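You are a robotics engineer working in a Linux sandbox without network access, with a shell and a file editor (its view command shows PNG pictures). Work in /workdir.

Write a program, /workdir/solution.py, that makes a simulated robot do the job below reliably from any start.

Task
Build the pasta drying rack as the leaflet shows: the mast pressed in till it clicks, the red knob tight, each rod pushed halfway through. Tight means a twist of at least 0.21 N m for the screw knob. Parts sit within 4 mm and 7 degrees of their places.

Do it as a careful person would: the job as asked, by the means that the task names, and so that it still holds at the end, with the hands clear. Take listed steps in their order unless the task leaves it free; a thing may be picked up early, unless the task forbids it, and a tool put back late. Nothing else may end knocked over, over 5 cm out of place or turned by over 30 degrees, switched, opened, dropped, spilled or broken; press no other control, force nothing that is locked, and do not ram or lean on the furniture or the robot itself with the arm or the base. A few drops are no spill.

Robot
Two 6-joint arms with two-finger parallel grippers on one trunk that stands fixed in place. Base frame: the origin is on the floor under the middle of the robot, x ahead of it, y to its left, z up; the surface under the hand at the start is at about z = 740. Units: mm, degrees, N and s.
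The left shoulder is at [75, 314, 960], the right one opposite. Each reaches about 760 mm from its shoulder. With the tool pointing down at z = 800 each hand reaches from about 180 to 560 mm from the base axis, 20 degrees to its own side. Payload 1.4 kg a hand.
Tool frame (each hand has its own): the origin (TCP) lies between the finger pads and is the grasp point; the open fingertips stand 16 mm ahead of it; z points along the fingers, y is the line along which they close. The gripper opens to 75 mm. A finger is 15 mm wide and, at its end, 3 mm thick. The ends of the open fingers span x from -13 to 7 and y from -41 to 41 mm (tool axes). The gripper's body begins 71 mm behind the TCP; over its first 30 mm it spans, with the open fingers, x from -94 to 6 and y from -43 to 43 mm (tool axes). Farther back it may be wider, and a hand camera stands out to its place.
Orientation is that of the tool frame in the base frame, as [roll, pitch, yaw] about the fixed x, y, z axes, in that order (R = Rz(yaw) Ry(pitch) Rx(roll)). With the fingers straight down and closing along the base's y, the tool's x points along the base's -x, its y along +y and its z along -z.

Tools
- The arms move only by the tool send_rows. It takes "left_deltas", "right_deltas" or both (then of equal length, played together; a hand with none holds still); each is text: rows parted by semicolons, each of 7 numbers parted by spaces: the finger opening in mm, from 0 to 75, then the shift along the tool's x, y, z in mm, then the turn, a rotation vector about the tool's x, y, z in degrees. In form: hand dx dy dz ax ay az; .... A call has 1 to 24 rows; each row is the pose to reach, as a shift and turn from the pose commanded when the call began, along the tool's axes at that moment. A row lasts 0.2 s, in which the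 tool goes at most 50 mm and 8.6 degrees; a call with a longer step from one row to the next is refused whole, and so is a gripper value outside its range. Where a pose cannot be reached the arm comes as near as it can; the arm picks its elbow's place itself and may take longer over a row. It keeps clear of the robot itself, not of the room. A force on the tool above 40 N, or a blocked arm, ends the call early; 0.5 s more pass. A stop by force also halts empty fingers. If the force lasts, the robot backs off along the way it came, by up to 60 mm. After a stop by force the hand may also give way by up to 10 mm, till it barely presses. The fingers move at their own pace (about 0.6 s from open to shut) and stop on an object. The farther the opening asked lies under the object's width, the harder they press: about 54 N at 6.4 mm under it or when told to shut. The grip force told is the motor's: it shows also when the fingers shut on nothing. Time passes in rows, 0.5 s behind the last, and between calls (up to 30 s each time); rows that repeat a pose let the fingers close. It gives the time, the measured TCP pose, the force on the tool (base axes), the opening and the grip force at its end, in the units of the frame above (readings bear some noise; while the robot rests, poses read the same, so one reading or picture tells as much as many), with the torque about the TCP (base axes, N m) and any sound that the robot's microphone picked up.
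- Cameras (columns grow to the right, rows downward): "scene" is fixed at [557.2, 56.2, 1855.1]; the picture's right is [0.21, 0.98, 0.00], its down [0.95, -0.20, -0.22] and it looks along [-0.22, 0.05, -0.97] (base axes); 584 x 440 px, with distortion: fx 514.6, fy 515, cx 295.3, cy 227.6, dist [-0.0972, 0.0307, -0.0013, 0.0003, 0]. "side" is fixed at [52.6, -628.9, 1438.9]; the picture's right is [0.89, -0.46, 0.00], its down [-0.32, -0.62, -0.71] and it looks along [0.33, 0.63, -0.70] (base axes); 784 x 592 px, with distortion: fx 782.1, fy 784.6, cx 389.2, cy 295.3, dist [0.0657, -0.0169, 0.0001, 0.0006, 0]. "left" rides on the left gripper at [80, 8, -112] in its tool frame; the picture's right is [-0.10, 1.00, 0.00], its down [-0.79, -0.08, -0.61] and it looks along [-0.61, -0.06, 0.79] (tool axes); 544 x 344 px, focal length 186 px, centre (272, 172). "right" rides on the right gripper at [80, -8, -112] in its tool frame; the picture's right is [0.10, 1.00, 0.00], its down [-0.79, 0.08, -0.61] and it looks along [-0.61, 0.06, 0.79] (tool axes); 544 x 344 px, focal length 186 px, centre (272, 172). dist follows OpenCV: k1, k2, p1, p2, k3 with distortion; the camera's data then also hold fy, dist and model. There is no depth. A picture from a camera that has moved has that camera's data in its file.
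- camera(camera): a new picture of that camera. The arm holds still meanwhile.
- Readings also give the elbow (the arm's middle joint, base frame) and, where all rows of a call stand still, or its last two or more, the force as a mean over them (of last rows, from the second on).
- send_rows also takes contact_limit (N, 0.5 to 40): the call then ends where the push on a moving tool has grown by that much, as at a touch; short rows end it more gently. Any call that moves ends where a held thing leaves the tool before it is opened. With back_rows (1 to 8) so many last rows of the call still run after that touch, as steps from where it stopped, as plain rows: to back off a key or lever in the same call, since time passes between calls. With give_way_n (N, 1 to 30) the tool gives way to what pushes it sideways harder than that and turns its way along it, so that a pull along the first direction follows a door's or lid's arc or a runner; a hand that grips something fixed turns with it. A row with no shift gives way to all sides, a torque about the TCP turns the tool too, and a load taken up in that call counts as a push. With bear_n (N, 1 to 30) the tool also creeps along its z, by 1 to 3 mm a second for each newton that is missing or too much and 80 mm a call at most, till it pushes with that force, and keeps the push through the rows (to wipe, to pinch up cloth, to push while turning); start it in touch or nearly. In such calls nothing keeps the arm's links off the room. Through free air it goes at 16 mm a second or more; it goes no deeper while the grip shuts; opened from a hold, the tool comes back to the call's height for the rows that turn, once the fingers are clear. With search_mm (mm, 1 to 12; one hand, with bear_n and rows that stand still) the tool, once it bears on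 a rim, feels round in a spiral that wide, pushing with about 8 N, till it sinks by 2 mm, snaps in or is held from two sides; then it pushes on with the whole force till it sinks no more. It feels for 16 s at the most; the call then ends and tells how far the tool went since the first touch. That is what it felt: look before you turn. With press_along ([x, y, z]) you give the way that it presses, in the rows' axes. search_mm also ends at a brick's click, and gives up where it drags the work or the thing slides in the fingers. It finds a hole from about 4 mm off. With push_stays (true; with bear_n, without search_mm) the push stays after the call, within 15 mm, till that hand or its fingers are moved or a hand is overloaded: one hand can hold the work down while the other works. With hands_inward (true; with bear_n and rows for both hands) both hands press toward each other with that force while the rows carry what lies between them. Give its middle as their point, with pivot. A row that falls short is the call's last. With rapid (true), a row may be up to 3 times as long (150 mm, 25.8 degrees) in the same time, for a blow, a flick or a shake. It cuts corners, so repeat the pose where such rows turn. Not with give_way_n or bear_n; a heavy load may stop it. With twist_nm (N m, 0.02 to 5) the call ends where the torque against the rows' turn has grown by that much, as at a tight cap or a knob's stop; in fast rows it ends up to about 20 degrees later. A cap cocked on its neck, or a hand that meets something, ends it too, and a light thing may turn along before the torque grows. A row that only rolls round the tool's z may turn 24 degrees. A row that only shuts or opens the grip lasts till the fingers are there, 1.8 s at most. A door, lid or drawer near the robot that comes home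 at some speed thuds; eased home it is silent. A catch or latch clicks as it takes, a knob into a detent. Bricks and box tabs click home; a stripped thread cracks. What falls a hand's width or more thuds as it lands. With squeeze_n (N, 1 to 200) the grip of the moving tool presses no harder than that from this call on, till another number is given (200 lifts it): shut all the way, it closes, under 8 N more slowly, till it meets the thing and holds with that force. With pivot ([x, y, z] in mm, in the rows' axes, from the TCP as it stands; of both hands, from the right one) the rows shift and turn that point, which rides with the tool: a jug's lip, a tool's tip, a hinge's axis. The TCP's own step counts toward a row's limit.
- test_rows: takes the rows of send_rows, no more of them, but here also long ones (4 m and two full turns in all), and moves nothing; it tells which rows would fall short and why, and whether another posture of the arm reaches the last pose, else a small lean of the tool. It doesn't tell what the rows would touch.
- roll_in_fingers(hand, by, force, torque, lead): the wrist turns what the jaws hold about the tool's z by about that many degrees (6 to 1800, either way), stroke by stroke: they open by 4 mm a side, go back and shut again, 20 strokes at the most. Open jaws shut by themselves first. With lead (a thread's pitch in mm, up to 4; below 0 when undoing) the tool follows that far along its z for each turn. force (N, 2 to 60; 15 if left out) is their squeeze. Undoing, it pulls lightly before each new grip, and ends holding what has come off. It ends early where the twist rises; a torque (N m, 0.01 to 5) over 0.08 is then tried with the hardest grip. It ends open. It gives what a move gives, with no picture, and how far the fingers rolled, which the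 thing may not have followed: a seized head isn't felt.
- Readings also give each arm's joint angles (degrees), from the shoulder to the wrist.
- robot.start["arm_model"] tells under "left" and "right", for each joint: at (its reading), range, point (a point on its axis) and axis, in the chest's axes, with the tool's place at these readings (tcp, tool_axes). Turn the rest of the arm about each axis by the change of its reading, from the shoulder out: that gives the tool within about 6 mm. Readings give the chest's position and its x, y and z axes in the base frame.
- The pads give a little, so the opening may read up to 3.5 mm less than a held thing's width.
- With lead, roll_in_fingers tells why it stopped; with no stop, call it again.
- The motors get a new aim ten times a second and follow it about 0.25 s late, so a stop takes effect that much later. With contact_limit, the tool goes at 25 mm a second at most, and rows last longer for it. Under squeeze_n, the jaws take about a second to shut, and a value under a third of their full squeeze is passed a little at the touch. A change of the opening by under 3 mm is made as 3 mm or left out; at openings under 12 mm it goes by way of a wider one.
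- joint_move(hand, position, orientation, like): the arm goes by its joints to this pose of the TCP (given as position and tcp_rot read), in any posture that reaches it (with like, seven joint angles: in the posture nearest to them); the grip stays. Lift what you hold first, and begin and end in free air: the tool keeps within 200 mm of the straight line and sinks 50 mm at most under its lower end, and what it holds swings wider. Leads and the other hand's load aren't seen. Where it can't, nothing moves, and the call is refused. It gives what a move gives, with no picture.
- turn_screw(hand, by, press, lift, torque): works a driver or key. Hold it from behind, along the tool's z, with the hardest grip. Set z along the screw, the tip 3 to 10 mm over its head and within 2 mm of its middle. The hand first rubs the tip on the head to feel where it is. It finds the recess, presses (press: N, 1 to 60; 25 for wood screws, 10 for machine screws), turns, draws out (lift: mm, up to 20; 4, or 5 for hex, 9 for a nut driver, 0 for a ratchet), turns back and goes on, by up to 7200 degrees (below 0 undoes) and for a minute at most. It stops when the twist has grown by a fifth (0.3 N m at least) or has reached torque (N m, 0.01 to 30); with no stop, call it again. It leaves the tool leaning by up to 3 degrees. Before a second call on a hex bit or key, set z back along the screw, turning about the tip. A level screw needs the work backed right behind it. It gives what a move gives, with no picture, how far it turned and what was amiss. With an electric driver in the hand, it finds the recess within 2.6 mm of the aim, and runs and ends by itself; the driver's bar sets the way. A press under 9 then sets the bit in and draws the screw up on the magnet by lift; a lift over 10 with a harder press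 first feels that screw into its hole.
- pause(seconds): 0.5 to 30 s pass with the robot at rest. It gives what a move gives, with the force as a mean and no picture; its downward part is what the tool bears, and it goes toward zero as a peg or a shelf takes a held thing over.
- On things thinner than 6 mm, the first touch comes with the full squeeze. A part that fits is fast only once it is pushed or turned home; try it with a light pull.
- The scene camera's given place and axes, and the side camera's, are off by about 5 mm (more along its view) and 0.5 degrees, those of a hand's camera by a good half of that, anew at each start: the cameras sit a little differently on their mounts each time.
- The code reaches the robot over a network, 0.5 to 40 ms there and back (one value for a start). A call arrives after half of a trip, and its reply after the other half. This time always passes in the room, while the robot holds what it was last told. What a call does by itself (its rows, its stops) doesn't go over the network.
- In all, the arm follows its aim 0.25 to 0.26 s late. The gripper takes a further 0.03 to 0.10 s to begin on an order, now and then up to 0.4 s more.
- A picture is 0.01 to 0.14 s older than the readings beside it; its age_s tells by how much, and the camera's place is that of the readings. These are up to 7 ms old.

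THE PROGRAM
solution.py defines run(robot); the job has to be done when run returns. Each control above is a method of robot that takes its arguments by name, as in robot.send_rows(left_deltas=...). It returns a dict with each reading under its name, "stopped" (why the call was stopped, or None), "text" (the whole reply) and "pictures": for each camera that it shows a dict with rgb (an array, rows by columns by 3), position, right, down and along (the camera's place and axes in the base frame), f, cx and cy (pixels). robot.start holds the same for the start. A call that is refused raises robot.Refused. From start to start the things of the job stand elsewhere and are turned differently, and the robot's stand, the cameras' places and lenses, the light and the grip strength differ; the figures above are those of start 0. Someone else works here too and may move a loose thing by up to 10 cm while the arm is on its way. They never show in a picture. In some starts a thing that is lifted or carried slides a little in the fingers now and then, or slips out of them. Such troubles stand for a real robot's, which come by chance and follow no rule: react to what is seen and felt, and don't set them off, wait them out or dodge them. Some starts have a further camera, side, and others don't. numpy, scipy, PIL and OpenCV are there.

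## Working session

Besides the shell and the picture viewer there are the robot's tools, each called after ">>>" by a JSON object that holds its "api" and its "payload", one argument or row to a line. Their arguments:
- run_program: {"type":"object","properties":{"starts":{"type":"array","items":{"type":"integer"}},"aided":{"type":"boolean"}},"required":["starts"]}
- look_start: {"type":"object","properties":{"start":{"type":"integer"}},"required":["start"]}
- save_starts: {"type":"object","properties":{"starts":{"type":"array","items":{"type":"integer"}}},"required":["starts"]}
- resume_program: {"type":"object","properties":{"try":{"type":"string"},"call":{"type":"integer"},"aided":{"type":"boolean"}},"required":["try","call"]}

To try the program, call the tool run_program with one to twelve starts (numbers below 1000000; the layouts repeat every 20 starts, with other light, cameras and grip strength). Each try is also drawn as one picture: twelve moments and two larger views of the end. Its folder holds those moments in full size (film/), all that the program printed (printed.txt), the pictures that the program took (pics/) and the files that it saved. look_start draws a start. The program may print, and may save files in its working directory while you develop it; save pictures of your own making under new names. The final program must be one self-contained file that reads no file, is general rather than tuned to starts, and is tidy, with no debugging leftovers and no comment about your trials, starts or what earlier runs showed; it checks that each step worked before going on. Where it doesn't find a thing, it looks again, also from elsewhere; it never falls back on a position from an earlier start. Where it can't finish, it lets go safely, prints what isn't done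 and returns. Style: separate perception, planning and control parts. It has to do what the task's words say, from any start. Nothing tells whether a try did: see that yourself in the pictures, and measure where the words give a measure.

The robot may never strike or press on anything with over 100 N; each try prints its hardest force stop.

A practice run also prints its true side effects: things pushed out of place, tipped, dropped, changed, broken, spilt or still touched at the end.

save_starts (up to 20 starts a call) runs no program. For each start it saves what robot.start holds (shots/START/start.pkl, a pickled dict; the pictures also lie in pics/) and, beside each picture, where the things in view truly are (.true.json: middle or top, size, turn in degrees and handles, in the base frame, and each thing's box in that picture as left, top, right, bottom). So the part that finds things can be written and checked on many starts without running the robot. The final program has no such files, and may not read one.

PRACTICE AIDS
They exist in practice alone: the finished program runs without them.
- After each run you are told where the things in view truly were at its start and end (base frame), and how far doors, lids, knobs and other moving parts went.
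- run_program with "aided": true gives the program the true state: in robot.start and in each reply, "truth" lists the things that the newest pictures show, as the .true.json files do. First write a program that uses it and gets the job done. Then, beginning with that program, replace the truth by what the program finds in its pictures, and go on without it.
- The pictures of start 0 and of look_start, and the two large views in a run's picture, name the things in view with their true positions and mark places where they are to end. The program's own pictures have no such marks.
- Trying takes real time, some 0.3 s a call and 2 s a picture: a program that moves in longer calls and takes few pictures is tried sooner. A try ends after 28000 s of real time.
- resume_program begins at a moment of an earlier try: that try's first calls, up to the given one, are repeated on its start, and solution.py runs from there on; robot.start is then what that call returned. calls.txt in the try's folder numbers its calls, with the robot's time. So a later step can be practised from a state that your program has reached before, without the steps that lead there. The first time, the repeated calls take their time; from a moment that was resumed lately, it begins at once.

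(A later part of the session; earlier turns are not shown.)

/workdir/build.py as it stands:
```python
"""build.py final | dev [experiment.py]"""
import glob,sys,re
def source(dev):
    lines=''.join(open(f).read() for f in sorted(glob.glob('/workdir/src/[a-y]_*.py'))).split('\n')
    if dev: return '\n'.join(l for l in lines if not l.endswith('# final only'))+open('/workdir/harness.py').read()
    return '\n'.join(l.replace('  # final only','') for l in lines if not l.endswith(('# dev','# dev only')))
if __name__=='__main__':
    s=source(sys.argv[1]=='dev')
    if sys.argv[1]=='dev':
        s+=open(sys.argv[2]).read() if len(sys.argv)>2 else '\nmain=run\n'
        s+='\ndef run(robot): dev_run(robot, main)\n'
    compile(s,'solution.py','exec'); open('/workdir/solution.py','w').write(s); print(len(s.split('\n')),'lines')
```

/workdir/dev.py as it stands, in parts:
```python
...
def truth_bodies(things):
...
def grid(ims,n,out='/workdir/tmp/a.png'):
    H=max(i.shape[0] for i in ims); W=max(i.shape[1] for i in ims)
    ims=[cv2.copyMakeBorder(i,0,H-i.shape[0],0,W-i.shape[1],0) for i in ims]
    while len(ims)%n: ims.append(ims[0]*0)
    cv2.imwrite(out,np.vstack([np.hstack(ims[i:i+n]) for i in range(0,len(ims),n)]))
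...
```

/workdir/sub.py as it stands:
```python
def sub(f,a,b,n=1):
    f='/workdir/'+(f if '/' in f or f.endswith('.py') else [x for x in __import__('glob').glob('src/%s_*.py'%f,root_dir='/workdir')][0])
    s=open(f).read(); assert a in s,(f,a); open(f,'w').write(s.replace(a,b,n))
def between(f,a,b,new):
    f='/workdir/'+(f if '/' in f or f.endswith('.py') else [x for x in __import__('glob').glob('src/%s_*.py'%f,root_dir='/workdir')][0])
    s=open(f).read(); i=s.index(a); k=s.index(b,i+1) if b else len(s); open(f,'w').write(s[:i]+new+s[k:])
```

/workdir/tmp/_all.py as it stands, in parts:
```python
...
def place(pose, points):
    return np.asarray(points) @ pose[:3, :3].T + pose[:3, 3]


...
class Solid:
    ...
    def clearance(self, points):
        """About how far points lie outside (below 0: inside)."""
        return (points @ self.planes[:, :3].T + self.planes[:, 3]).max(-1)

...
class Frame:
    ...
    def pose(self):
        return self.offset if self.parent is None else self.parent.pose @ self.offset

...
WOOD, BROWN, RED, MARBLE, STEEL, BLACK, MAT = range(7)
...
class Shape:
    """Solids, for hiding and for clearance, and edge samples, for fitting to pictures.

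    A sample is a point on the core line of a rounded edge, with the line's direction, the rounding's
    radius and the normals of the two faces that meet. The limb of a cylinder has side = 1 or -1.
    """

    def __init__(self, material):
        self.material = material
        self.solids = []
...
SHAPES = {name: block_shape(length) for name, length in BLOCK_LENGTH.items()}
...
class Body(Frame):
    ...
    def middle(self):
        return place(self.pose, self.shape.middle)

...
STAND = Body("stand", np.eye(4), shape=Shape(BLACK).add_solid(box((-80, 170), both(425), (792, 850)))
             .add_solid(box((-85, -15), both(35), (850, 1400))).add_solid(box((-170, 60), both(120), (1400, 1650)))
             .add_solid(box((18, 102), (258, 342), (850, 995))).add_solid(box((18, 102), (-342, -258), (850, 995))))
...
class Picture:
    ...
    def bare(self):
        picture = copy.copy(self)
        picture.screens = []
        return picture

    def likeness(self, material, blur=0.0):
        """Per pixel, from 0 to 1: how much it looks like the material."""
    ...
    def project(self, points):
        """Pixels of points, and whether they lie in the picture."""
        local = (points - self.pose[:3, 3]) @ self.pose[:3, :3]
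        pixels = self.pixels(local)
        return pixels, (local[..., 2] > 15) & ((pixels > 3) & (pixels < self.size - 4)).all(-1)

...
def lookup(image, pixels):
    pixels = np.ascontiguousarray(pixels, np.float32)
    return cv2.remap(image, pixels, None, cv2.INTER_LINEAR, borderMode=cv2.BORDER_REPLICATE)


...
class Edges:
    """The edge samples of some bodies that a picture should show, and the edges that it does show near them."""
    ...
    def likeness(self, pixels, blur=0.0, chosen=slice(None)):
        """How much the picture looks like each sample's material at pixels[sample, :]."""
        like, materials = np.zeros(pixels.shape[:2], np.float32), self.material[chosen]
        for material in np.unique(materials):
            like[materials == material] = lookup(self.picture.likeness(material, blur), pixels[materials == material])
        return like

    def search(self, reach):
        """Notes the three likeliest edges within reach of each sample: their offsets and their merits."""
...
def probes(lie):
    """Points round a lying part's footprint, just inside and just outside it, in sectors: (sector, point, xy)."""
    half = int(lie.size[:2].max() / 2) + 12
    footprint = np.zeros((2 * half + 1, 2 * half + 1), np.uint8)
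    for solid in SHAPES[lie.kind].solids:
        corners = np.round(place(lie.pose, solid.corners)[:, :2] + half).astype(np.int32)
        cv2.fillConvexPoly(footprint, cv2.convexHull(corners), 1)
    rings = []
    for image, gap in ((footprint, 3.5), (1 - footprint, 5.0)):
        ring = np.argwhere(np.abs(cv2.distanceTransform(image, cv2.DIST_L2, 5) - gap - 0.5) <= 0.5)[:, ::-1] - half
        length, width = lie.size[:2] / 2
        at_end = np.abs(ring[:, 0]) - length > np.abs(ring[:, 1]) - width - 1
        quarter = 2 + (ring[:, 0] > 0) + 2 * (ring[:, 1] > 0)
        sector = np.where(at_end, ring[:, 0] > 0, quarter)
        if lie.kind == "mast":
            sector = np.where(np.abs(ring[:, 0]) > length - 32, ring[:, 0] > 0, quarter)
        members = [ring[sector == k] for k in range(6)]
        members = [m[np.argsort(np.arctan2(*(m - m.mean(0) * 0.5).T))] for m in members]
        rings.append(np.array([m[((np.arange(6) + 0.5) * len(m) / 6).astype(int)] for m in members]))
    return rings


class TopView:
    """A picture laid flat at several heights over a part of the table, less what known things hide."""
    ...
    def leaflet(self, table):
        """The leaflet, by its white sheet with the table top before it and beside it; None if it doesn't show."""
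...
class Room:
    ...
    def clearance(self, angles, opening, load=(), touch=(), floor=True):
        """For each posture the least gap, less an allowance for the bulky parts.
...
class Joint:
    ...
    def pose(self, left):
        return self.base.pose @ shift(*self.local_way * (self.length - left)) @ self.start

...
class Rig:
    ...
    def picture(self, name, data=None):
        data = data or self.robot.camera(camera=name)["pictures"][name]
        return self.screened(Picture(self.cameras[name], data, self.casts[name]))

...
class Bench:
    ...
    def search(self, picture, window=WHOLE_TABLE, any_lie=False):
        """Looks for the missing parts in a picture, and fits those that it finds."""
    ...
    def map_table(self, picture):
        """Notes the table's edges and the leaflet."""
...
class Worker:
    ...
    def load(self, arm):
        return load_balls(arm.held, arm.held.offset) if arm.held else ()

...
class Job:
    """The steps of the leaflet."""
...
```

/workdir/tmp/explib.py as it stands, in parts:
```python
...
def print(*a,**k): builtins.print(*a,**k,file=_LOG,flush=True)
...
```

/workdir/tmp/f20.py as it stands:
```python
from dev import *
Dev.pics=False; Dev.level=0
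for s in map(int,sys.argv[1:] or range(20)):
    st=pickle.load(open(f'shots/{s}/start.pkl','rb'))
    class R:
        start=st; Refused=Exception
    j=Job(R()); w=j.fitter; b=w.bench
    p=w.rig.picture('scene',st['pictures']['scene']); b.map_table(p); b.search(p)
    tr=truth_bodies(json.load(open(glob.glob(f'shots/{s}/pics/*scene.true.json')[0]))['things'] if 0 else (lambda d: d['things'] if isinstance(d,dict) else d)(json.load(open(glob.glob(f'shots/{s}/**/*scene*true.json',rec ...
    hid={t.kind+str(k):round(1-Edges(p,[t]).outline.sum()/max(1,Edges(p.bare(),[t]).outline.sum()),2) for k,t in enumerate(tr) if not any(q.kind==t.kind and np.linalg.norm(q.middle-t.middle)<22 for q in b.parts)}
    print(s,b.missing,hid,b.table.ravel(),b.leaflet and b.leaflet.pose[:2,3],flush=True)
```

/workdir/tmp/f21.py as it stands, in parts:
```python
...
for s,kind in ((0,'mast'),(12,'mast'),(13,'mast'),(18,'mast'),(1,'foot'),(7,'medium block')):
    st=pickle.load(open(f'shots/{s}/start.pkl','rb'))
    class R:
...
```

View /workdir/tmp/a.png

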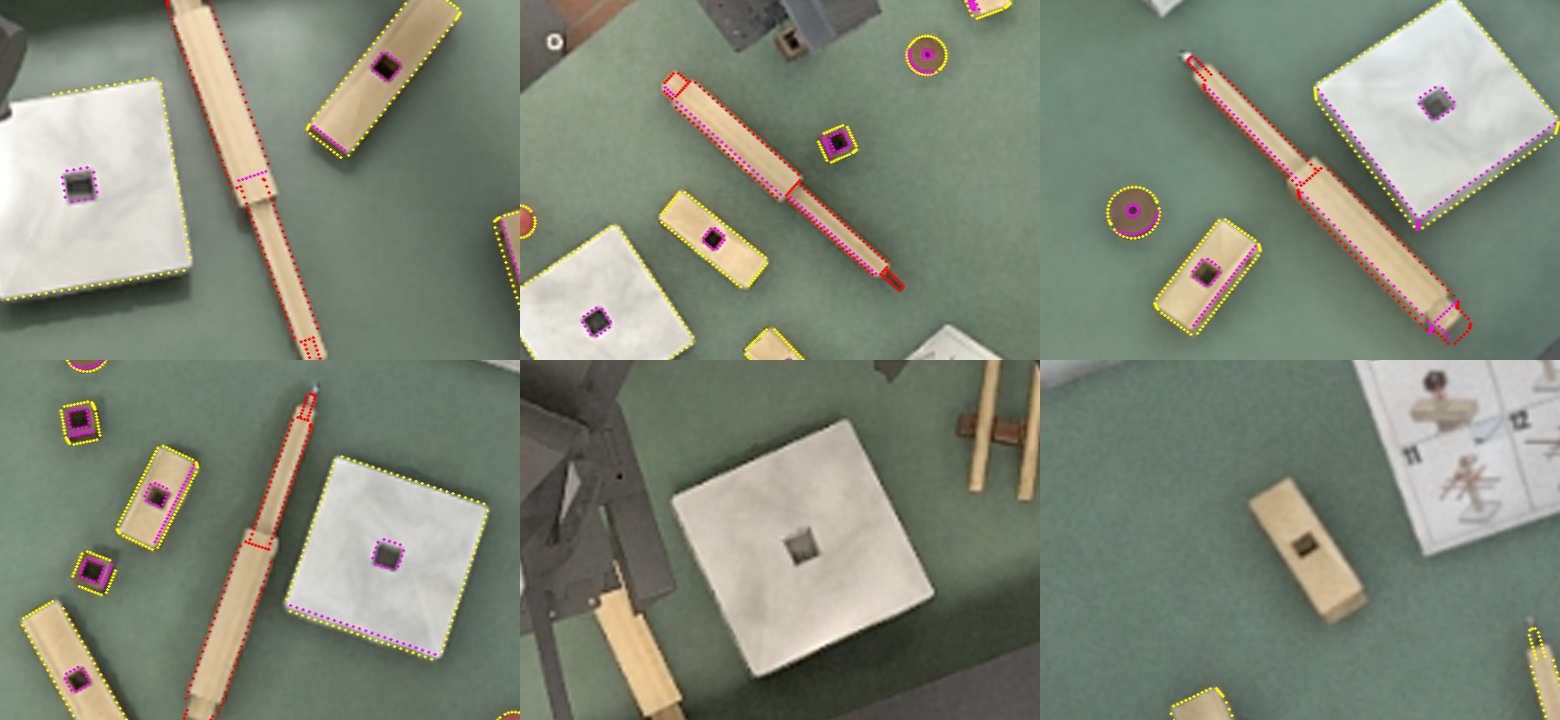

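```bash
cd /workdir; python3 - <<'EOF'
from sub import *
sub('e','''    for solid in SHAPES[lie.kind].solids:
        corners = np.round''','''    for solid in SHAPES[lie.kind].solids[:-1 if lie.kind == "mast" else None]:
        corners = np.round''')
sub('e','''            sector = np.where(np.abs(ring[:, 0]) > length - 32, ring[:, 0] > 0, quarter)''',
'''            sector = np.where((ring[:, 0] < ring[:, 0].min() + 9) | (ring[:, 0] > ring[:, 0].max() - 9), ring[:, 0] > 0, quarter)''')
sub('e','''"""Points round a lying part's footprint, just inside and just outside it, in sectors: (sector, point, xy)."""''',
'''"""Points round a lying part's footprint (less the mast's steel stud), just inside and just outside it: (sector, point, xy)."""''')
EOF
./py tmp/f20.py; cat shots/1/pics/*scene.true.json | python3 -c "
import json,sys; d=json.load(sys.stdin); d=d['things'] if isinstance(d,dict) else d; print({t['name'] for t in d})"
```

```text
0 ['rod'] {'rod2': np.float64(0.27)} [162.00 -553.00 852.00 656.00] [567.00 -118.00]
1 ['foot', 'mast', 'short block', 'medium block', 'long block', 'spacer', 'knob', 'rod', 'rod', 'rod', 'rod', 'rod', 'rod'] {'foot0': np.float64(0.0), 'short block1': np.float64(0.84), 'rod2': np.float64(0.56), 'rod3': np.float64(0.81), 'medium block5': np.float64(0.34), 'rod6': np.float64(0.57), 'rod7': np.float64(0.51), 'spacer8': np.float64(1.0), 'long block9': np.float64(0.34), 'rod10': np.float64(0.59), 'rod11': np.float64(0.68), 'mast13': np.float64(0.72), 'knob14': np.float64(0.58)} [183.00 -709.00 837.00 506.00] [207.00 -76.00]
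2 ['mast', 'long block', 'spacer', 'rod', 'rod', 'rod', 'rod', 'rod', 'rod'] {'rod2': np.float64(0.46), 'rod3': np.float64(0.39), 'spacer4': np.float64(0.53), 'rod6': np.float64(0.44), 'rod7': np.float64(0.77), 'long block9': np.float64(0.62), 'rod10': np.float64(0.6), 'rod11': np.float64(0.42), 'mast13': np.float64(0.84)} [150.00 -673.00 849.00 551.00] [606.00 -127.00]
3 ['spacer'] {'spacer4': np.float64(1.0)} [249.00 -646.00 942.00 557.00] [690.00 -76.00]
4 [] {} [252.00 -586.00 960.00 629.00] [666.00 -157.00]
5 ['foot', 'rod', 'rod', 'rod'] {'foot0': np.float64(0.38), 'rod2': np.float64(0.46), 'rod3': np.float64(0.31), 'rod6': np.float64(0.18)} [291.00 -712.00 999.00 506.00] [774.00 -160.00]
6 ['mast', 'spacer'] {'spacer4': np.float64(0.56), 'mast13': np.float64(0.68)} [294.00 -661.00 996.00 554.00] [744.00 -70.00]
7 ['medium block', 'rod', 'rod', 'rod', 'rod', 'rod', 'rod'] {'rod2': np.float64(0.97), 'rod3': np.float64(0.74), 'medium block5': np.float64(0.0), 'rod6': np.float64(0.49), 'rod7': np.float64(0.58), 'rod10': np.float64(0.68), 'rod11': np.float64(0.77)} [192.00 -643.00 840.00 566.00] [564.00 53.00]
8 ['mast', 'long block', 'rod', 'rod', 'rod', 'rod', 'rod'] {'rod3': np.float64(0.31), 'rod6': np.float64(0.39), 'rod7': np.float64(0.45), 'long block9': np.float64(0.51), 'rod10': np.float64(0.42), 'rod11': np.float64(0.39), 'mast13': np.float64(0.73)} [136.75 -586.00 831.00 623.00] [570.00 -145.00]
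9 [] {} [300.00 -637.00 999.00 584.00] [723.00 -88.00]
10 ['mast', 'medium block', 'rod', 'rod'] {'rod3': np.float64(0.18), 'medium block5': np.float64(0.39), 'rod7': np.float64(0.14), 'mast13': np.float64(0.39)} [198.00 -547.00 894.00 653.00] [615.00 -88.00]
11 [] {} [303.00 -697.00 1005.00 530.00] [777.00 -103.00]
12 ['spacer'] {'spacer8': np.float64(0.54)} [300.00 -595.00 996.00 617.00] [753.00 2.00]
13 ['long block', 'rod', 'rod', 'rod'] {'rod7': np.float64(0.35), 'long block9': np.float64(0.57), 'rod10': np.float64(0.72), 'rod11': np.float64(0.95)} [189.00 -634.98 846.00 512.00] [600.00 -205.00]
14 ['long block', 'knob', 'rod', 'rod'] {'rod2': np.float64(0.45), 'rod3': np.float64(0.22), 'long block9': np.float64(1.0), 'knob14': np.float64(0.52)} [150.00 -535.00 852.00 675.05] [573.00 -97.00]
15 ['mast', 'long block', 'spacer', 'collar'] {'spacer4': np.float64(1.0), 'long block9': np.float64(1.0), 'collar12': np.float64(1.0), 'mast13': np.float64(0.79)} [246.00 -694.00 948.00 527.00] [702.00 -97.00]
16 ['rod', 'rod'] {'rod2': np.float64(0.51), 'rod7': np.float64(0.0)} [315.00 -643.00 1017.00 575.00] [780.00 -61.00]
17 ['long block', 'rod', 'rod'] {'rod6': np.float64(0.29), 'rod7': np.float64(0.24), 'long block9': np.float64(0.57)} [162.00 -529.00 852.00 671.00] [582.00 74.00]
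18 [] {} [195.00 -739.00 888.00 467.00] [654.00 -121.00]
19 ['mast', 'long block', 'knob'] {'long block9': np.float64(0.44), 'mast13': np.float64(0.58), 'knob14': np.float64(1.0)} [162.00 -589.00 858.00 623.00] [600.00 -85.00]
{'medium cross block', 'round collar', 'rod rest', 'drying rod', 'rack mast', 'long cross block', 'square spacer', 'short cross block', 'screw knob', 'marble foot'}
```

```bash
cd /workdir; cat > tmp/f22.py <<'EOF'
from dev import *
Dev.pics=False; Dev.level=0
ims=[]
for s in range(20):
    st=pickle.load(open(f'shots/{s}/start.pkl','rb'))
    class R:
        start=st; Refused=Exception
    j=Job(R()); w=j.fitter; b=w.bench
    p=w.rig.picture('scene',st['pictures']['scene']); b.map_table(p)
    im=p.rgb.astype(np.uint8)[:,:,::-1].copy()
    if b.leaflet:
        c=p.project(place(b.leaflet.pose,[(0,-212,0),(0,212,0),(0,212,300),(0,-212,300)]))[0]; cv2.polylines(im,[c.astype(np.int32)],True,(0,0,255),2)
    (x0,y0),(x1,y1)=b.table; c=p.project(np.array([(x0,y0,740),(x0,y1,740),(x1,y1,740),(x1,y0,740)]))[0]; cv2.polylines(im,[c.astype(np.int32)],True,(255,0,0),1)
    im=cv2.resize(im,(360,270),interpolation=cv2.INTER_AREA); cv2.putText(im,str(s),(4,20),0,.7,(0,255,255),2); ims.append(im)
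grid(ims,5)
EOF
./py tmp/f22.py
```

```text
(no output)
```

View /workdir/tmp/a.png

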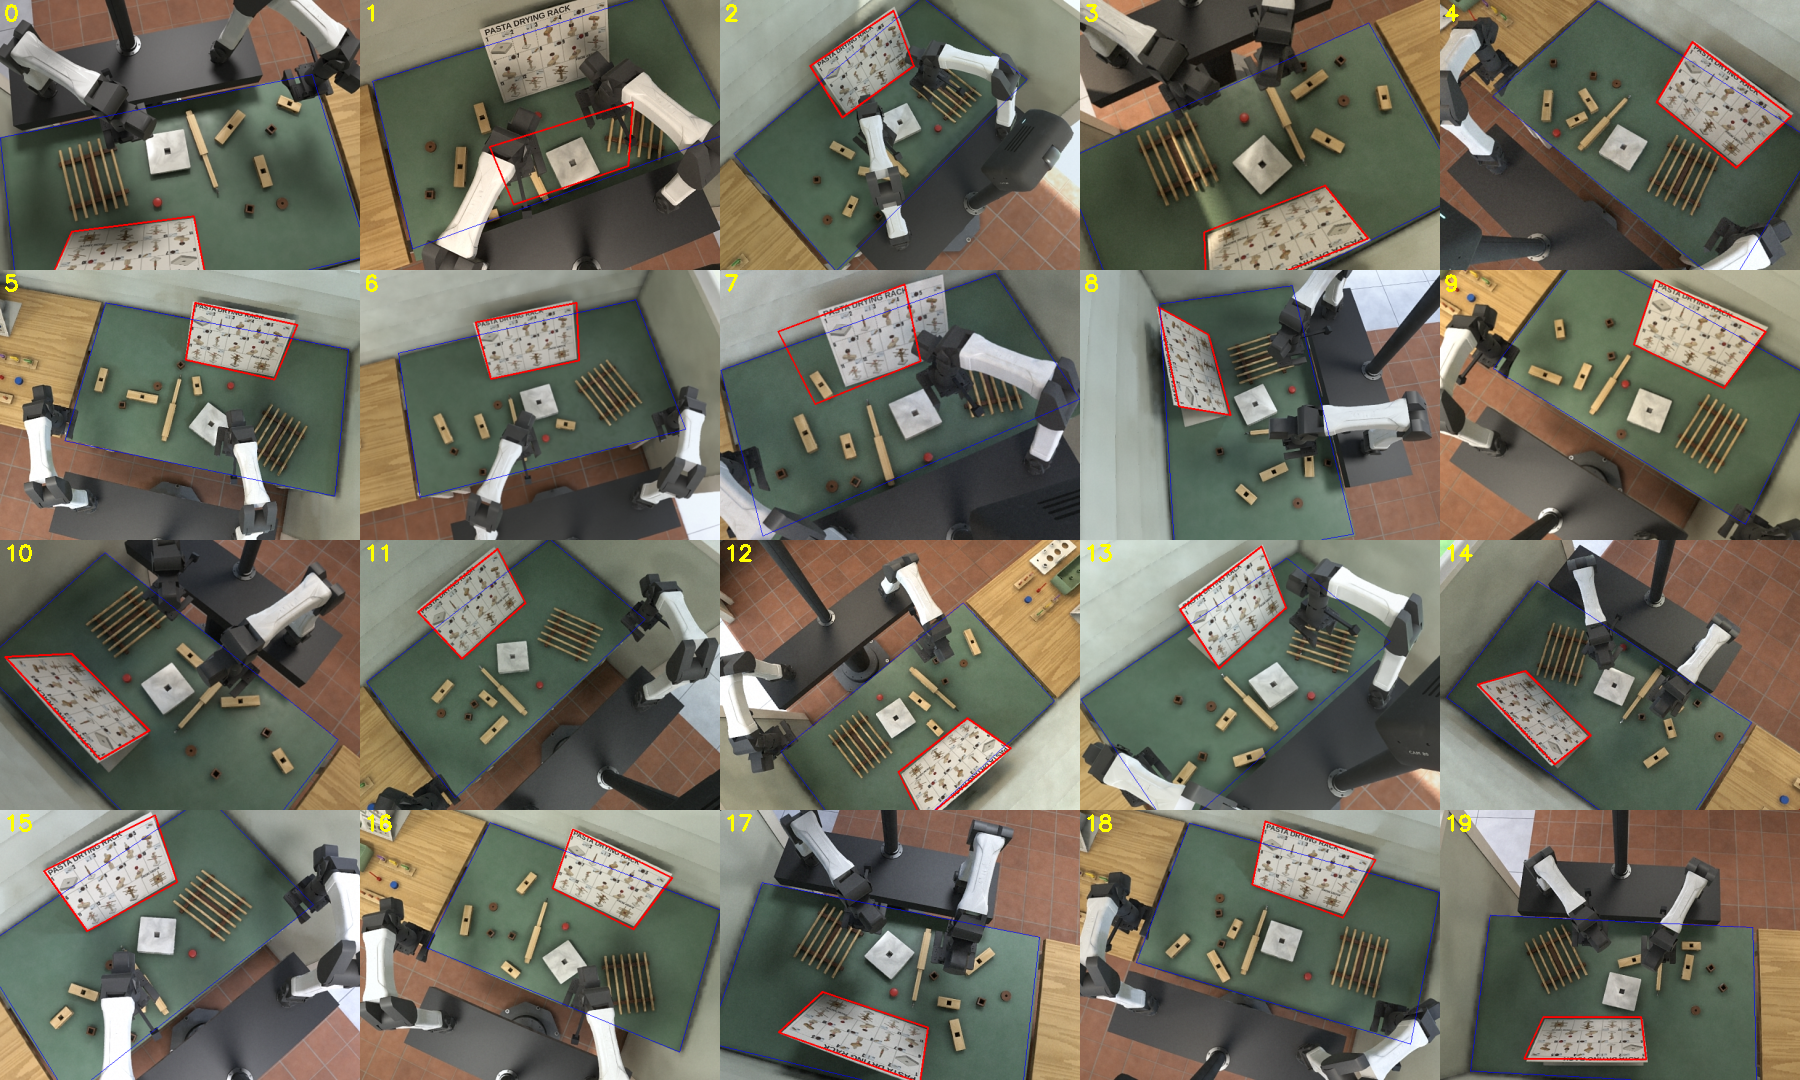

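>>> {"api": "save_starts", "payload": {
  "starts": [20,21,22,23,24,25,26,27,28,29,30,31,32,33,34,35,36,37,38,39]
}}

```text
shots/20: start.pkl, pics/000_scene.true.json, pics/000_right.true.json, pics/000_left.true.json, pics/000_side.true.json
shots/21: start.pkl, pics/000_scene.true.json, pics/000_right.true.json, pics/000_left.true.json, pics/000_side.true.json
shots/22: start.pkl, pics/000_scene.true.json, pics/000_right.true.json, pics/000_left.true.json, pics/000_side.true.json
shots/23: start.pkl, pics/000_scene.true.json, pics/000_right.true.json, pics/000_left.true.json, pics/000_side.true.json
shots/24: start.pkl, pics/000_scene.true.json, pics/000_right.true.json, pics/000_left.true.json, pics/000_side.true.json
shots/25: start.pkl, pics/000_scene.true.json, pics/000_right.true.json, pics/000_left.true.json, pics/000_side.true.json
shots/26: start.pkl, pics/000_scene.true.json, pics/000_right.true.json, pics/000_left.true.json, pics/000_side.true.json
shots/27: start.pkl, pics/000_scene.true.json, pics/000_right.true.json, pics/000_left.true.json, pics/000_side.true.json
shots/28: start.pkl, pics/000_scene.true.json, pics/000_right.true.json, pics/000_left.true.json, pics/000_side.true.json
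shots/29: start.pkl, pics/000_scene.true.json, pics/000_right.true.json, pics/000_left.true.json, pics/000_side.true.json
shots/30: start.pkl, pics/000_scene.true.json, pics/000_right.true.json, pics/000_left.true.json, pics/000_side.true.json
shots/31: start.pkl, pics/000_scene.true.json, pics/000_right.true.json, pics/000_left.true.json, pics/000_side.true.json
shots/32: start.pkl, pics/000_scene.true.json, pics/000_right.true.json, pics/000_left.true.json, pics/000_side.true.json
shots/33: start.pkl, pics/000_scene.true.json, pics/000_right.true.json, pics/000_left.true.json, pics/000_side.true.json
shots/34: start.pkl, pics/000_scene.true.json, pics/000_right.true.json, pics/000_left.true.json, pics/000_side.true.json
shots/35: start.pkl, pics/000_scene.true.json, pics/000_right.true.json, pics/000_left.true.json, pics/000_side.true.json
shots/36: start.pkl, pics/000_scene.true.json, pics/000_right.true.json, pics/000_left.true.json, pics/000_side.true.json
shots/37: start.pkl, pics/000_scene.true.json, pics/000_right.true.json, pics/000_left.true.json, pics/000_side.true.json
shots/38: start.pkl, pics/000_scene.true.json, pics/000_right.true.json, pics/000_left.true.json, pics/000_side.true.json
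shots/39: start.pkl, pics/000_scene.true.json, pics/000_right.true.json, pics/000_left.true.json, pics/000_side.true.json
```

>>> {"api": "save_starts", "payload": {
  "starts": [40,41,42,43,44,45,46,47,48,49,50,51,52,53,54,55,56,57,58,59]
}}

```text
shots/40: start.pkl, pics/000_scene.true.json, pics/000_right.true.json, pics/000_left.true.json, pics/000_side.true.json
shots/41: start.pkl, pics/000_scene.true.json, pics/000_right.true.json, pics/000_left.true.json, pics/000_side.true.json
shots/42: start.pkl, pics/000_scene.true.json, pics/000_right.true.json, pics/000_left.true.json, pics/000_side.true.json
shots/43: start.pkl, pics/000_scene.true.json, pics/000_right.true.json, pics/000_left.true.json, pics/000_side.true.json
shots/44: start.pkl, pics/000_scene.true.json, pics/000_right.true.json, pics/000_left.true.json, pics/000_side.true.json
shots/45: start.pkl, pics/000_scene.true.json, pics/000_right.true.json, pics/000_left.true.json, pics/000_side.true.json
shots/46: start.pkl, pics/000_scene.true.json, pics/000_right.true.json, pics/000_left.true.json, pics/000_side.true.json
shots/47: start.pkl, pics/000_scene.true.json, pics/000_right.true.json, pics/000_left.true.json, pics/000_side.true.json
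shots/48: start.pkl, pics/000_scene.true.json, pics/000_right.true.json, pics/000_left.true.json, pics/000_side.true.json
shots/49: start.pkl, pics/000_scene.true.json, pics/000_right.true.json, pics/000_left.true.json, pics/000_side.true.json
shots/50: start.pkl, pics/000_scene.true.json, pics/000_right.true.json, pics/000_left.true.json, pics/000_side.true.json
shots/51: start.pkl, pics/000_scene.true.json, pics/000_right.true.json, pics/000_left.true.json, pics/000_side.true.json
shots/52: start.pkl, pics/000_scene.true.json, pics/000_right.true.json, pics/000_left.true.json, pics/000_side.true.json
shots/53: start.pkl, pics/000_scene.true.json, pics/000_right.true.json, pics/000_left.true.json, pics/000_side.true.json
shots/54: start.pkl, pics/000_scene.true.json, pics/000_right.true.json, pics/000_left.true.json, pics/000_side.true.json
shots/55: start.pkl, pics/000_scene.true.json, pics/000_right.true.json, pics/000_left.true.json, pics/000_side.true.json
shots/56: start.pkl, pics/000_scene.true.json, pics/000_right.true.json, pics/000_left.true.json, pics/000_side.true.json
shots/57: start.pkl, pics/000_scene.true.json, pics/000_right.true.json, pics/000_left.true.json, pics/000_side.true.json
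shots/58: start.pkl, pics/000_scene.true.json, pics/000_right.true.json, pics/000_left.true.json, pics/000_side.true.json
shots/59: start.pkl, pics/000_scene.true.json, pics/000_right.true.json, pics/000_left.true.json, pics/000_side.true.json
```

```bash
cd /workdir; cat >> dev.py <<'EOF'
def shot(s):
    st=pickle.load(open(f'/workdir/shots/{s}/start.pkl','rb'))
    class R:
        start=st; Refused=Exception
    j=Job(R()); d=json.load(open(glob.glob(f'/workdir/shots/{s}/**/*scene*true.json',recursive=True)[0]))
    return st,j,truth_bodies(d['things'] if isinstance(d,dict) else d)
EOF
cat > tmp/f23.py <<'EOF'
from dev import *
Dev.pics=False; Dev.level=0
for s in map(int,sys.argv[1:] or range(60)):
    st,j,tr=shot(s); w=j.fitter; b=w.bench
    p=w.rig.picture('scene',st['pictures']['scene']); b.map_table(p); b.search(p)
    hid={t.kind:float(round(1-Edges(p,[t]).outline.sum()/max(1,Edges(p.bare(),[t]).outline.sum()),2)) for k,t in enumerate(tr) if not any(q.kind==t.kind and np.linalg.norm(q.middle-t.middle)<22 for q in b.parts) and p.project(t.middle[None])[1][0]}
    false=[(q.kind,q.middle) for q in b.parts if not any(q.kind==t.kind and np.linalg.norm(q.middle-t.middle)<25 for t in tr)]
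    f=[t for t in tr if t.kind=='foot']; col=''
    if f:
        u=p.project(place(f[0].pose,[(x,y,30) for x in (-40,40) for y in (-40,40)]))[0][None]; col=np.array([np.median(lookup(m,u)) for m in (p.red,p.yellow,p.light,p.likeness(MARBLE))])
    print(s,'MISS',{k:v for k,v in hid.items() if v<.15},'FALSE',false,'leaf',b.leaflet and b.leaflet.pose[:2,3].round(),'foot',col,flush=True)
EOF
(./py tmp/f23.py $(seq 0 29) > tmp/o1.txt &  ./py tmp/f23.py $(seq 30 59) > tmp/o2.txt; wait); cat tmp/o1.txt tmp/o2.txt | sort -n | awk '{print $1%20, $0}' | sort -n -s -k1,1 | cut -d' ' -f2- | sed 's/MISS {} //; s/FALSE \[\] //'
```

```text
0 leaf [567.00 -118.00] foot [-0.00 0.05 5.35 1.00]
20 leaf [564.00 -136.00] foot [0.01 0.05 5.46 1.00]
40 leaf [552.00 -112.00] foot [0.00 0.06 5.30 1.00]
1 MISS {'foot': 0.0} leaf [207.00 -76.00] foot [0.01 0.04 5.15 1.00]
21 leaf None foot [0.01 0.04 5.00 1.00]
41 MISS {'rod': 0.0} leaf [579.00 -91.00] foot [0.00 0.04 5.07 1.00]
2 leaf [606.00 -127.00] foot [-0.01 0.01 5.23 1.00]
22 leaf [600.00 -139.00] foot [-0.01 0.05 5.15 1.00]
42 leaf [609.00 -133.00] foot [0.00 0.04 5.30 1.00]
3 leaf [690.00 -76.00] foot [-0.01 0.06 4.99 1.00]
23 MISS {'long block': 0.12} leaf [687.00 -76.00] foot [-0.01 0.02 5.29 1.00]
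43 leaf [693.00 -61.00] foot [-0.01 0.04 5.25 1.00]
4 leaf [666.00 -157.00] foot [0.01 0.05 5.22 1.00]
24 MISS {'rod': 0.0} leaf [672.00 -184.00] foot [0.01 0.04 5.04 1.00]
44 leaf [651.00 -169.00] foot [0.03 0.07 5.24 1.00]
5 leaf [774.00 -160.00] foot [-0.00 0.03 5.34 1.00]
25 leaf [783.00 -148.00] foot [0.00 0.03 4.91 0.84]
45 leaf [795.00 -142.00] foot [0.01 0.03 5.22 1.00]
6 leaf [744.00 -70.00] foot [0.00 0.04 5.20 1.00]
26 leaf [753.00 -49.00] foot [0.00 0.04 5.30 1.00]
46 leaf [765.00 -52.00] foot [0.01 0.04 5.18 1.00]
7 MISS {'medium block': 0.0} leaf [564.00 53.00] foot [0.02 0.04 5.25 1.00]
27 leaf [576.00 -73.00] foot [-0.00 0.06 5.18 1.00]
47 leaf [573.00 -67.00] foot [-0.00 0.05 5.37 1.00]
8 leaf [570.00 -145.00] foot [0.01 0.06 5.27 1.00]
28 leaf [582.00 -160.00] foot [0.00 0.03 5.38 1.00]
48 leaf [585.00 -154.00] foot [0.00 0.06 5.27 1.00]
9 leaf [723.00 -88.00] foot [0.01 0.04 5.33 1.00]
29 leaf [717.00 -118.00] foot [0.01 0.03 5.44 1.00]
49 leaf [720.00 -106.00] foot [0.01 0.05 5.20 1.00]
10 MISS {'rod': 0.14} leaf [615.00 -88.00] foot [0.00 0.04 5.21 1.00]
30 MISS {'rod': 0.0} leaf [612.00 -85.00] foot [0.00 0.04 5.20 1.00]
50 leaf [621.00 -139.00] foot [0.03 0.03 5.36 1.00]
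11 leaf [777.00 -103.00] foot [0.01 0.04 5.19 1.00]
31 leaf [777.00 -103.00] foot [0.01 0.04 5.17 1.00]
51 leaf [771.00 -100.00] foot [-0.01 0.03 5.37 1.00]
12 leaf [753.00 2.00] foot [-0.01 0.04 5.36 1.00]
32 leaf [750.00 11.00] foot [0.00 0.02 5.26 1.00]
52 leaf [759.00 5.00] foot [0.00 0.01 5.36 1.00]
13 leaf [600.00 -205.00] foot [0.01 0.04 5.37 1.00]
33 leaf [597.00 -196.00] foot [0.01 0.04 5.09 1.00]
53 MISS {'rod': 0.0} leaf [603.00 -202.00] foot [-0.00 0.03 5.13 1.00]
14 leaf [573.00 -97.00] foot [0.01 0.06 5.24 1.00]
34 leaf [576.00 -112.00] foot [0.01 0.05 5.27 1.00]
54 MISS {'rod': 0.03} leaf [570.00 -103.00] foot [0.01 0.05 5.22 1.00]
15 leaf [702.00 -97.00] foot [0.01 0.05 5.38 1.00]
35 leaf [696.00 -112.00] foot [0.01 0.04 5.11 1.00]
55 leaf [711.00 -109.00] foot [0.01 0.03 5.08 1.00]
16 MISS {'rod': 0.0} leaf [780.00 -61.00] foot [0.01 0.04 5.36 1.00]
36 MISS {'rod': 0.0} leaf [777.00 -55.00] foot [0.01 0.05 5.20 1.00]
56 leaf [777.00 -37.00] foot [-0.00 0.06 5.37 1.00]
17 leaf [582.00 74.00] foot [0.01 0.05 5.34 1.00]
37 MISS {'rod': 0.0} leaf [579.00 23.00] foot [0.01 0.04 5.33 1.00]
57 MISS {'foot': 0.05, 'medium block': 0.0} leaf [573.00 68.00] foot [0.01 0.05 5.38 1.00]
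18 leaf [654.00 -121.00] foot [-0.00 0.05 5.26 1.00]
38 leaf [681.00 -115.00] foot [-0.01 0.02 5.13 1.00]
58 leaf [654.00 -46.00] foot [-0.01 -0.01 5.43 1.00]
19 leaf [600.00 -85.00] foot [0.00 0.04 5.21 1.00]
39 MISS {'rod': 0.0} leaf [588.00 -79.00] foot [-0.00 0.05 5.13 1.00]
59 leaf [609.00 -91.00] foot [0.01 0.04 5.14 1.00]
```

```bash
cd /workdir; cat > tmp/f24.py <<'EOF'
from dev import *
Dev.pics=False; Dev.level=0
ims=[]
for s in map(int,sys.argv[1:]):
    st,j,tr=shot(s); w=j.fitter; b=w.bench
    p=w.rig.picture('scene',st['pictures']['scene']); b.map_table(p)
    im=p.rgb.astype(np.uint8)[:,:,::-1].copy()
    if b.leaflet:
        c=p.project(place(b.leaflet.pose,[(0,-212,0),(0,212,0),(0,212,300),(0,-212,300)]))[0]; cv2.polylines(im,[c.astype(np.int32)],True,(0,0,255),1)
    v=TopView(p,[]); m=np.dstack([p.likeness(MARBLE),p.likeness(MAT),v.screened]); cv2.putText(im,str(s),(4,20),0,.7,(0,255,255),2); ims+=[im,(m*255).astype(np.uint8)]
ims=[cv2.resize(i,(440,330),interpolation=cv2.INTER_AREA) for i in ims]
grid(ims,4)
EOF
./py tmp/f24.py 1 21 57 58 50 37
```

```text
(no output)
```

View /workdir/tmp/a.png

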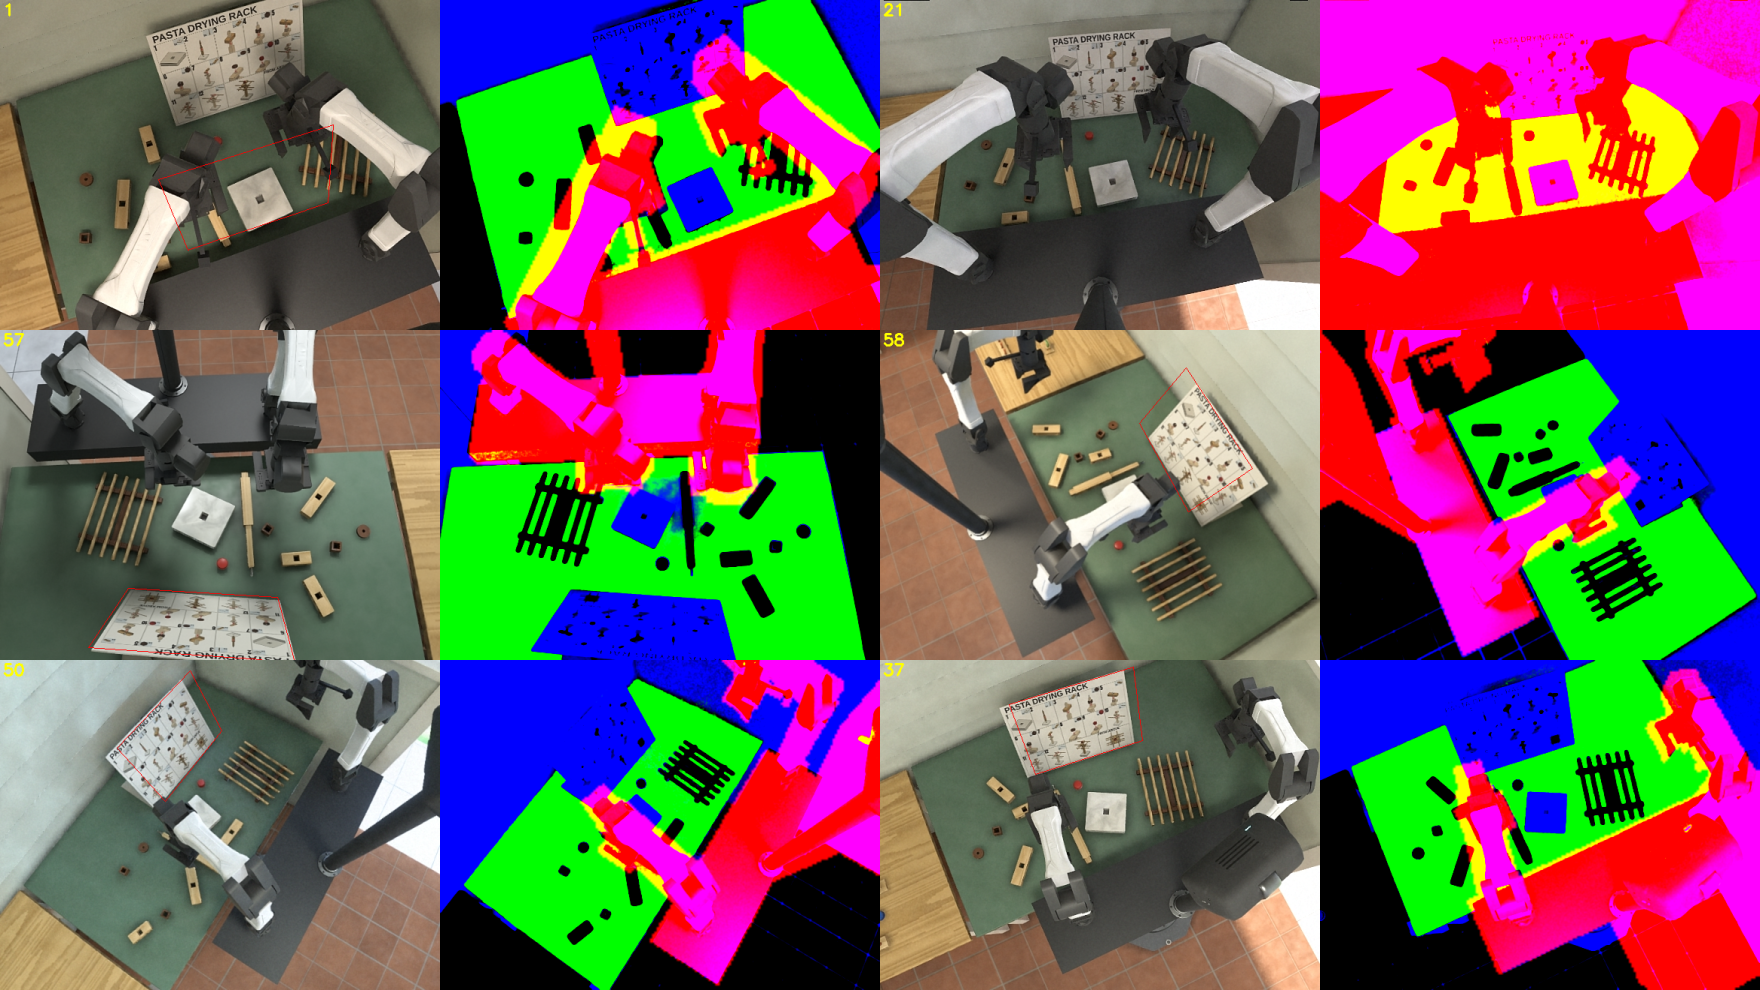

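```bash
cd /workdir; cat > tmp/q3.py <<'EOF'
from dev import *
for s in range(60):
    st=pickle.load(open(f'/workdir/shots/{s}/start.pkl','rb')); p=np.array(st['pictures']['scene']['position']); c=STAND.shape.solids[2].clearance(p)
    if c<250: print(s,p,np.array(st['pictures']['scene']['along']),c.round(),st['pictures']['scene']['rgb'].shape)
EOF
./py tmp/q3.py
```

```text
1 [128.50 64.00 1854.60] [0.23 -0.08 -0.97] 205.0 (440, 584, 3)
4 [142.20 -192.60 1837.70] [0.27 0.22 -0.94] 188.0 (440, 584, 3)
7 [58.50 138.40 1800.90] [0.32 -0.14 -0.94] 151.0 (440, 584, 3)
9 [250.90 -97.60 1882.20] [0.16 0.10 -0.98] 232.0 (440, 584, 3)
11 [221.80 99.80 1864.40] [0.18 -0.17 -0.97] 214.0 (440, 584, 3)
13 [47.50 243.10 1844.10] [0.31 -0.28 -0.91] 194.0 (440, 584, 3)
15 [216.30 28.90 1861.80] [0.19 -0.15 -0.97] 212.0 (440, 584, 3)
16 [309.20 2.90 1897.70] [0.17 0.07 -0.98] 249.0 (440, 584, 3)
21 [14.70 -9.10 1480.20] [0.41 -0.06 -0.91] -45.0 (440, 584, 3)
24 [149.40 -4.70 1869.80] [0.27 0.05 -0.96] 220.0 (440, 584, 3)
25 [260.60 -216.10 1850.70] [0.14 0.17 -0.97] 201.0 (440, 584, 3)
26 [272.50 104.20 1871.50] [0.17 -0.11 -0.98] 222.0 (440, 584, 3)
29 [142.40 -232.90 1829.40] [0.25 0.21 -0.94] 179.0 (440, 584, 3)
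31 [263.10 -5.50 1881.60] [0.18 -0.05 -0.98] 232.0 (440, 584, 3)
35 [185.20 -59.70 1854.90] [0.25 0.02 -0.97] 205.0 (440, 584, 3)
36 [219.30 -45.70 1872.40] [0.26 0.12 -0.96] 222.0 (440, 584, 3)
44 [207.60 190.30 1873.20] [0.23 -0.09 -0.97] 223.0 (440, 584, 3)
46 [295.30 117.30 1874.60] [0.14 -0.12 -0.98] 235.0 (440, 584, 3)
49 [218.50 -181.40 1859.10] [0.17 0.16 -0.97] 209.0 (440, 584, 3)
52 [291.60 131.40 1886.30] [0.10 -0.08 -0.99] 236.0 (440, 584, 3)
55 [274.20 154.00 1853.40] [0.15 -0.20 -0.97] 214.0 (440, 584, 3)
```

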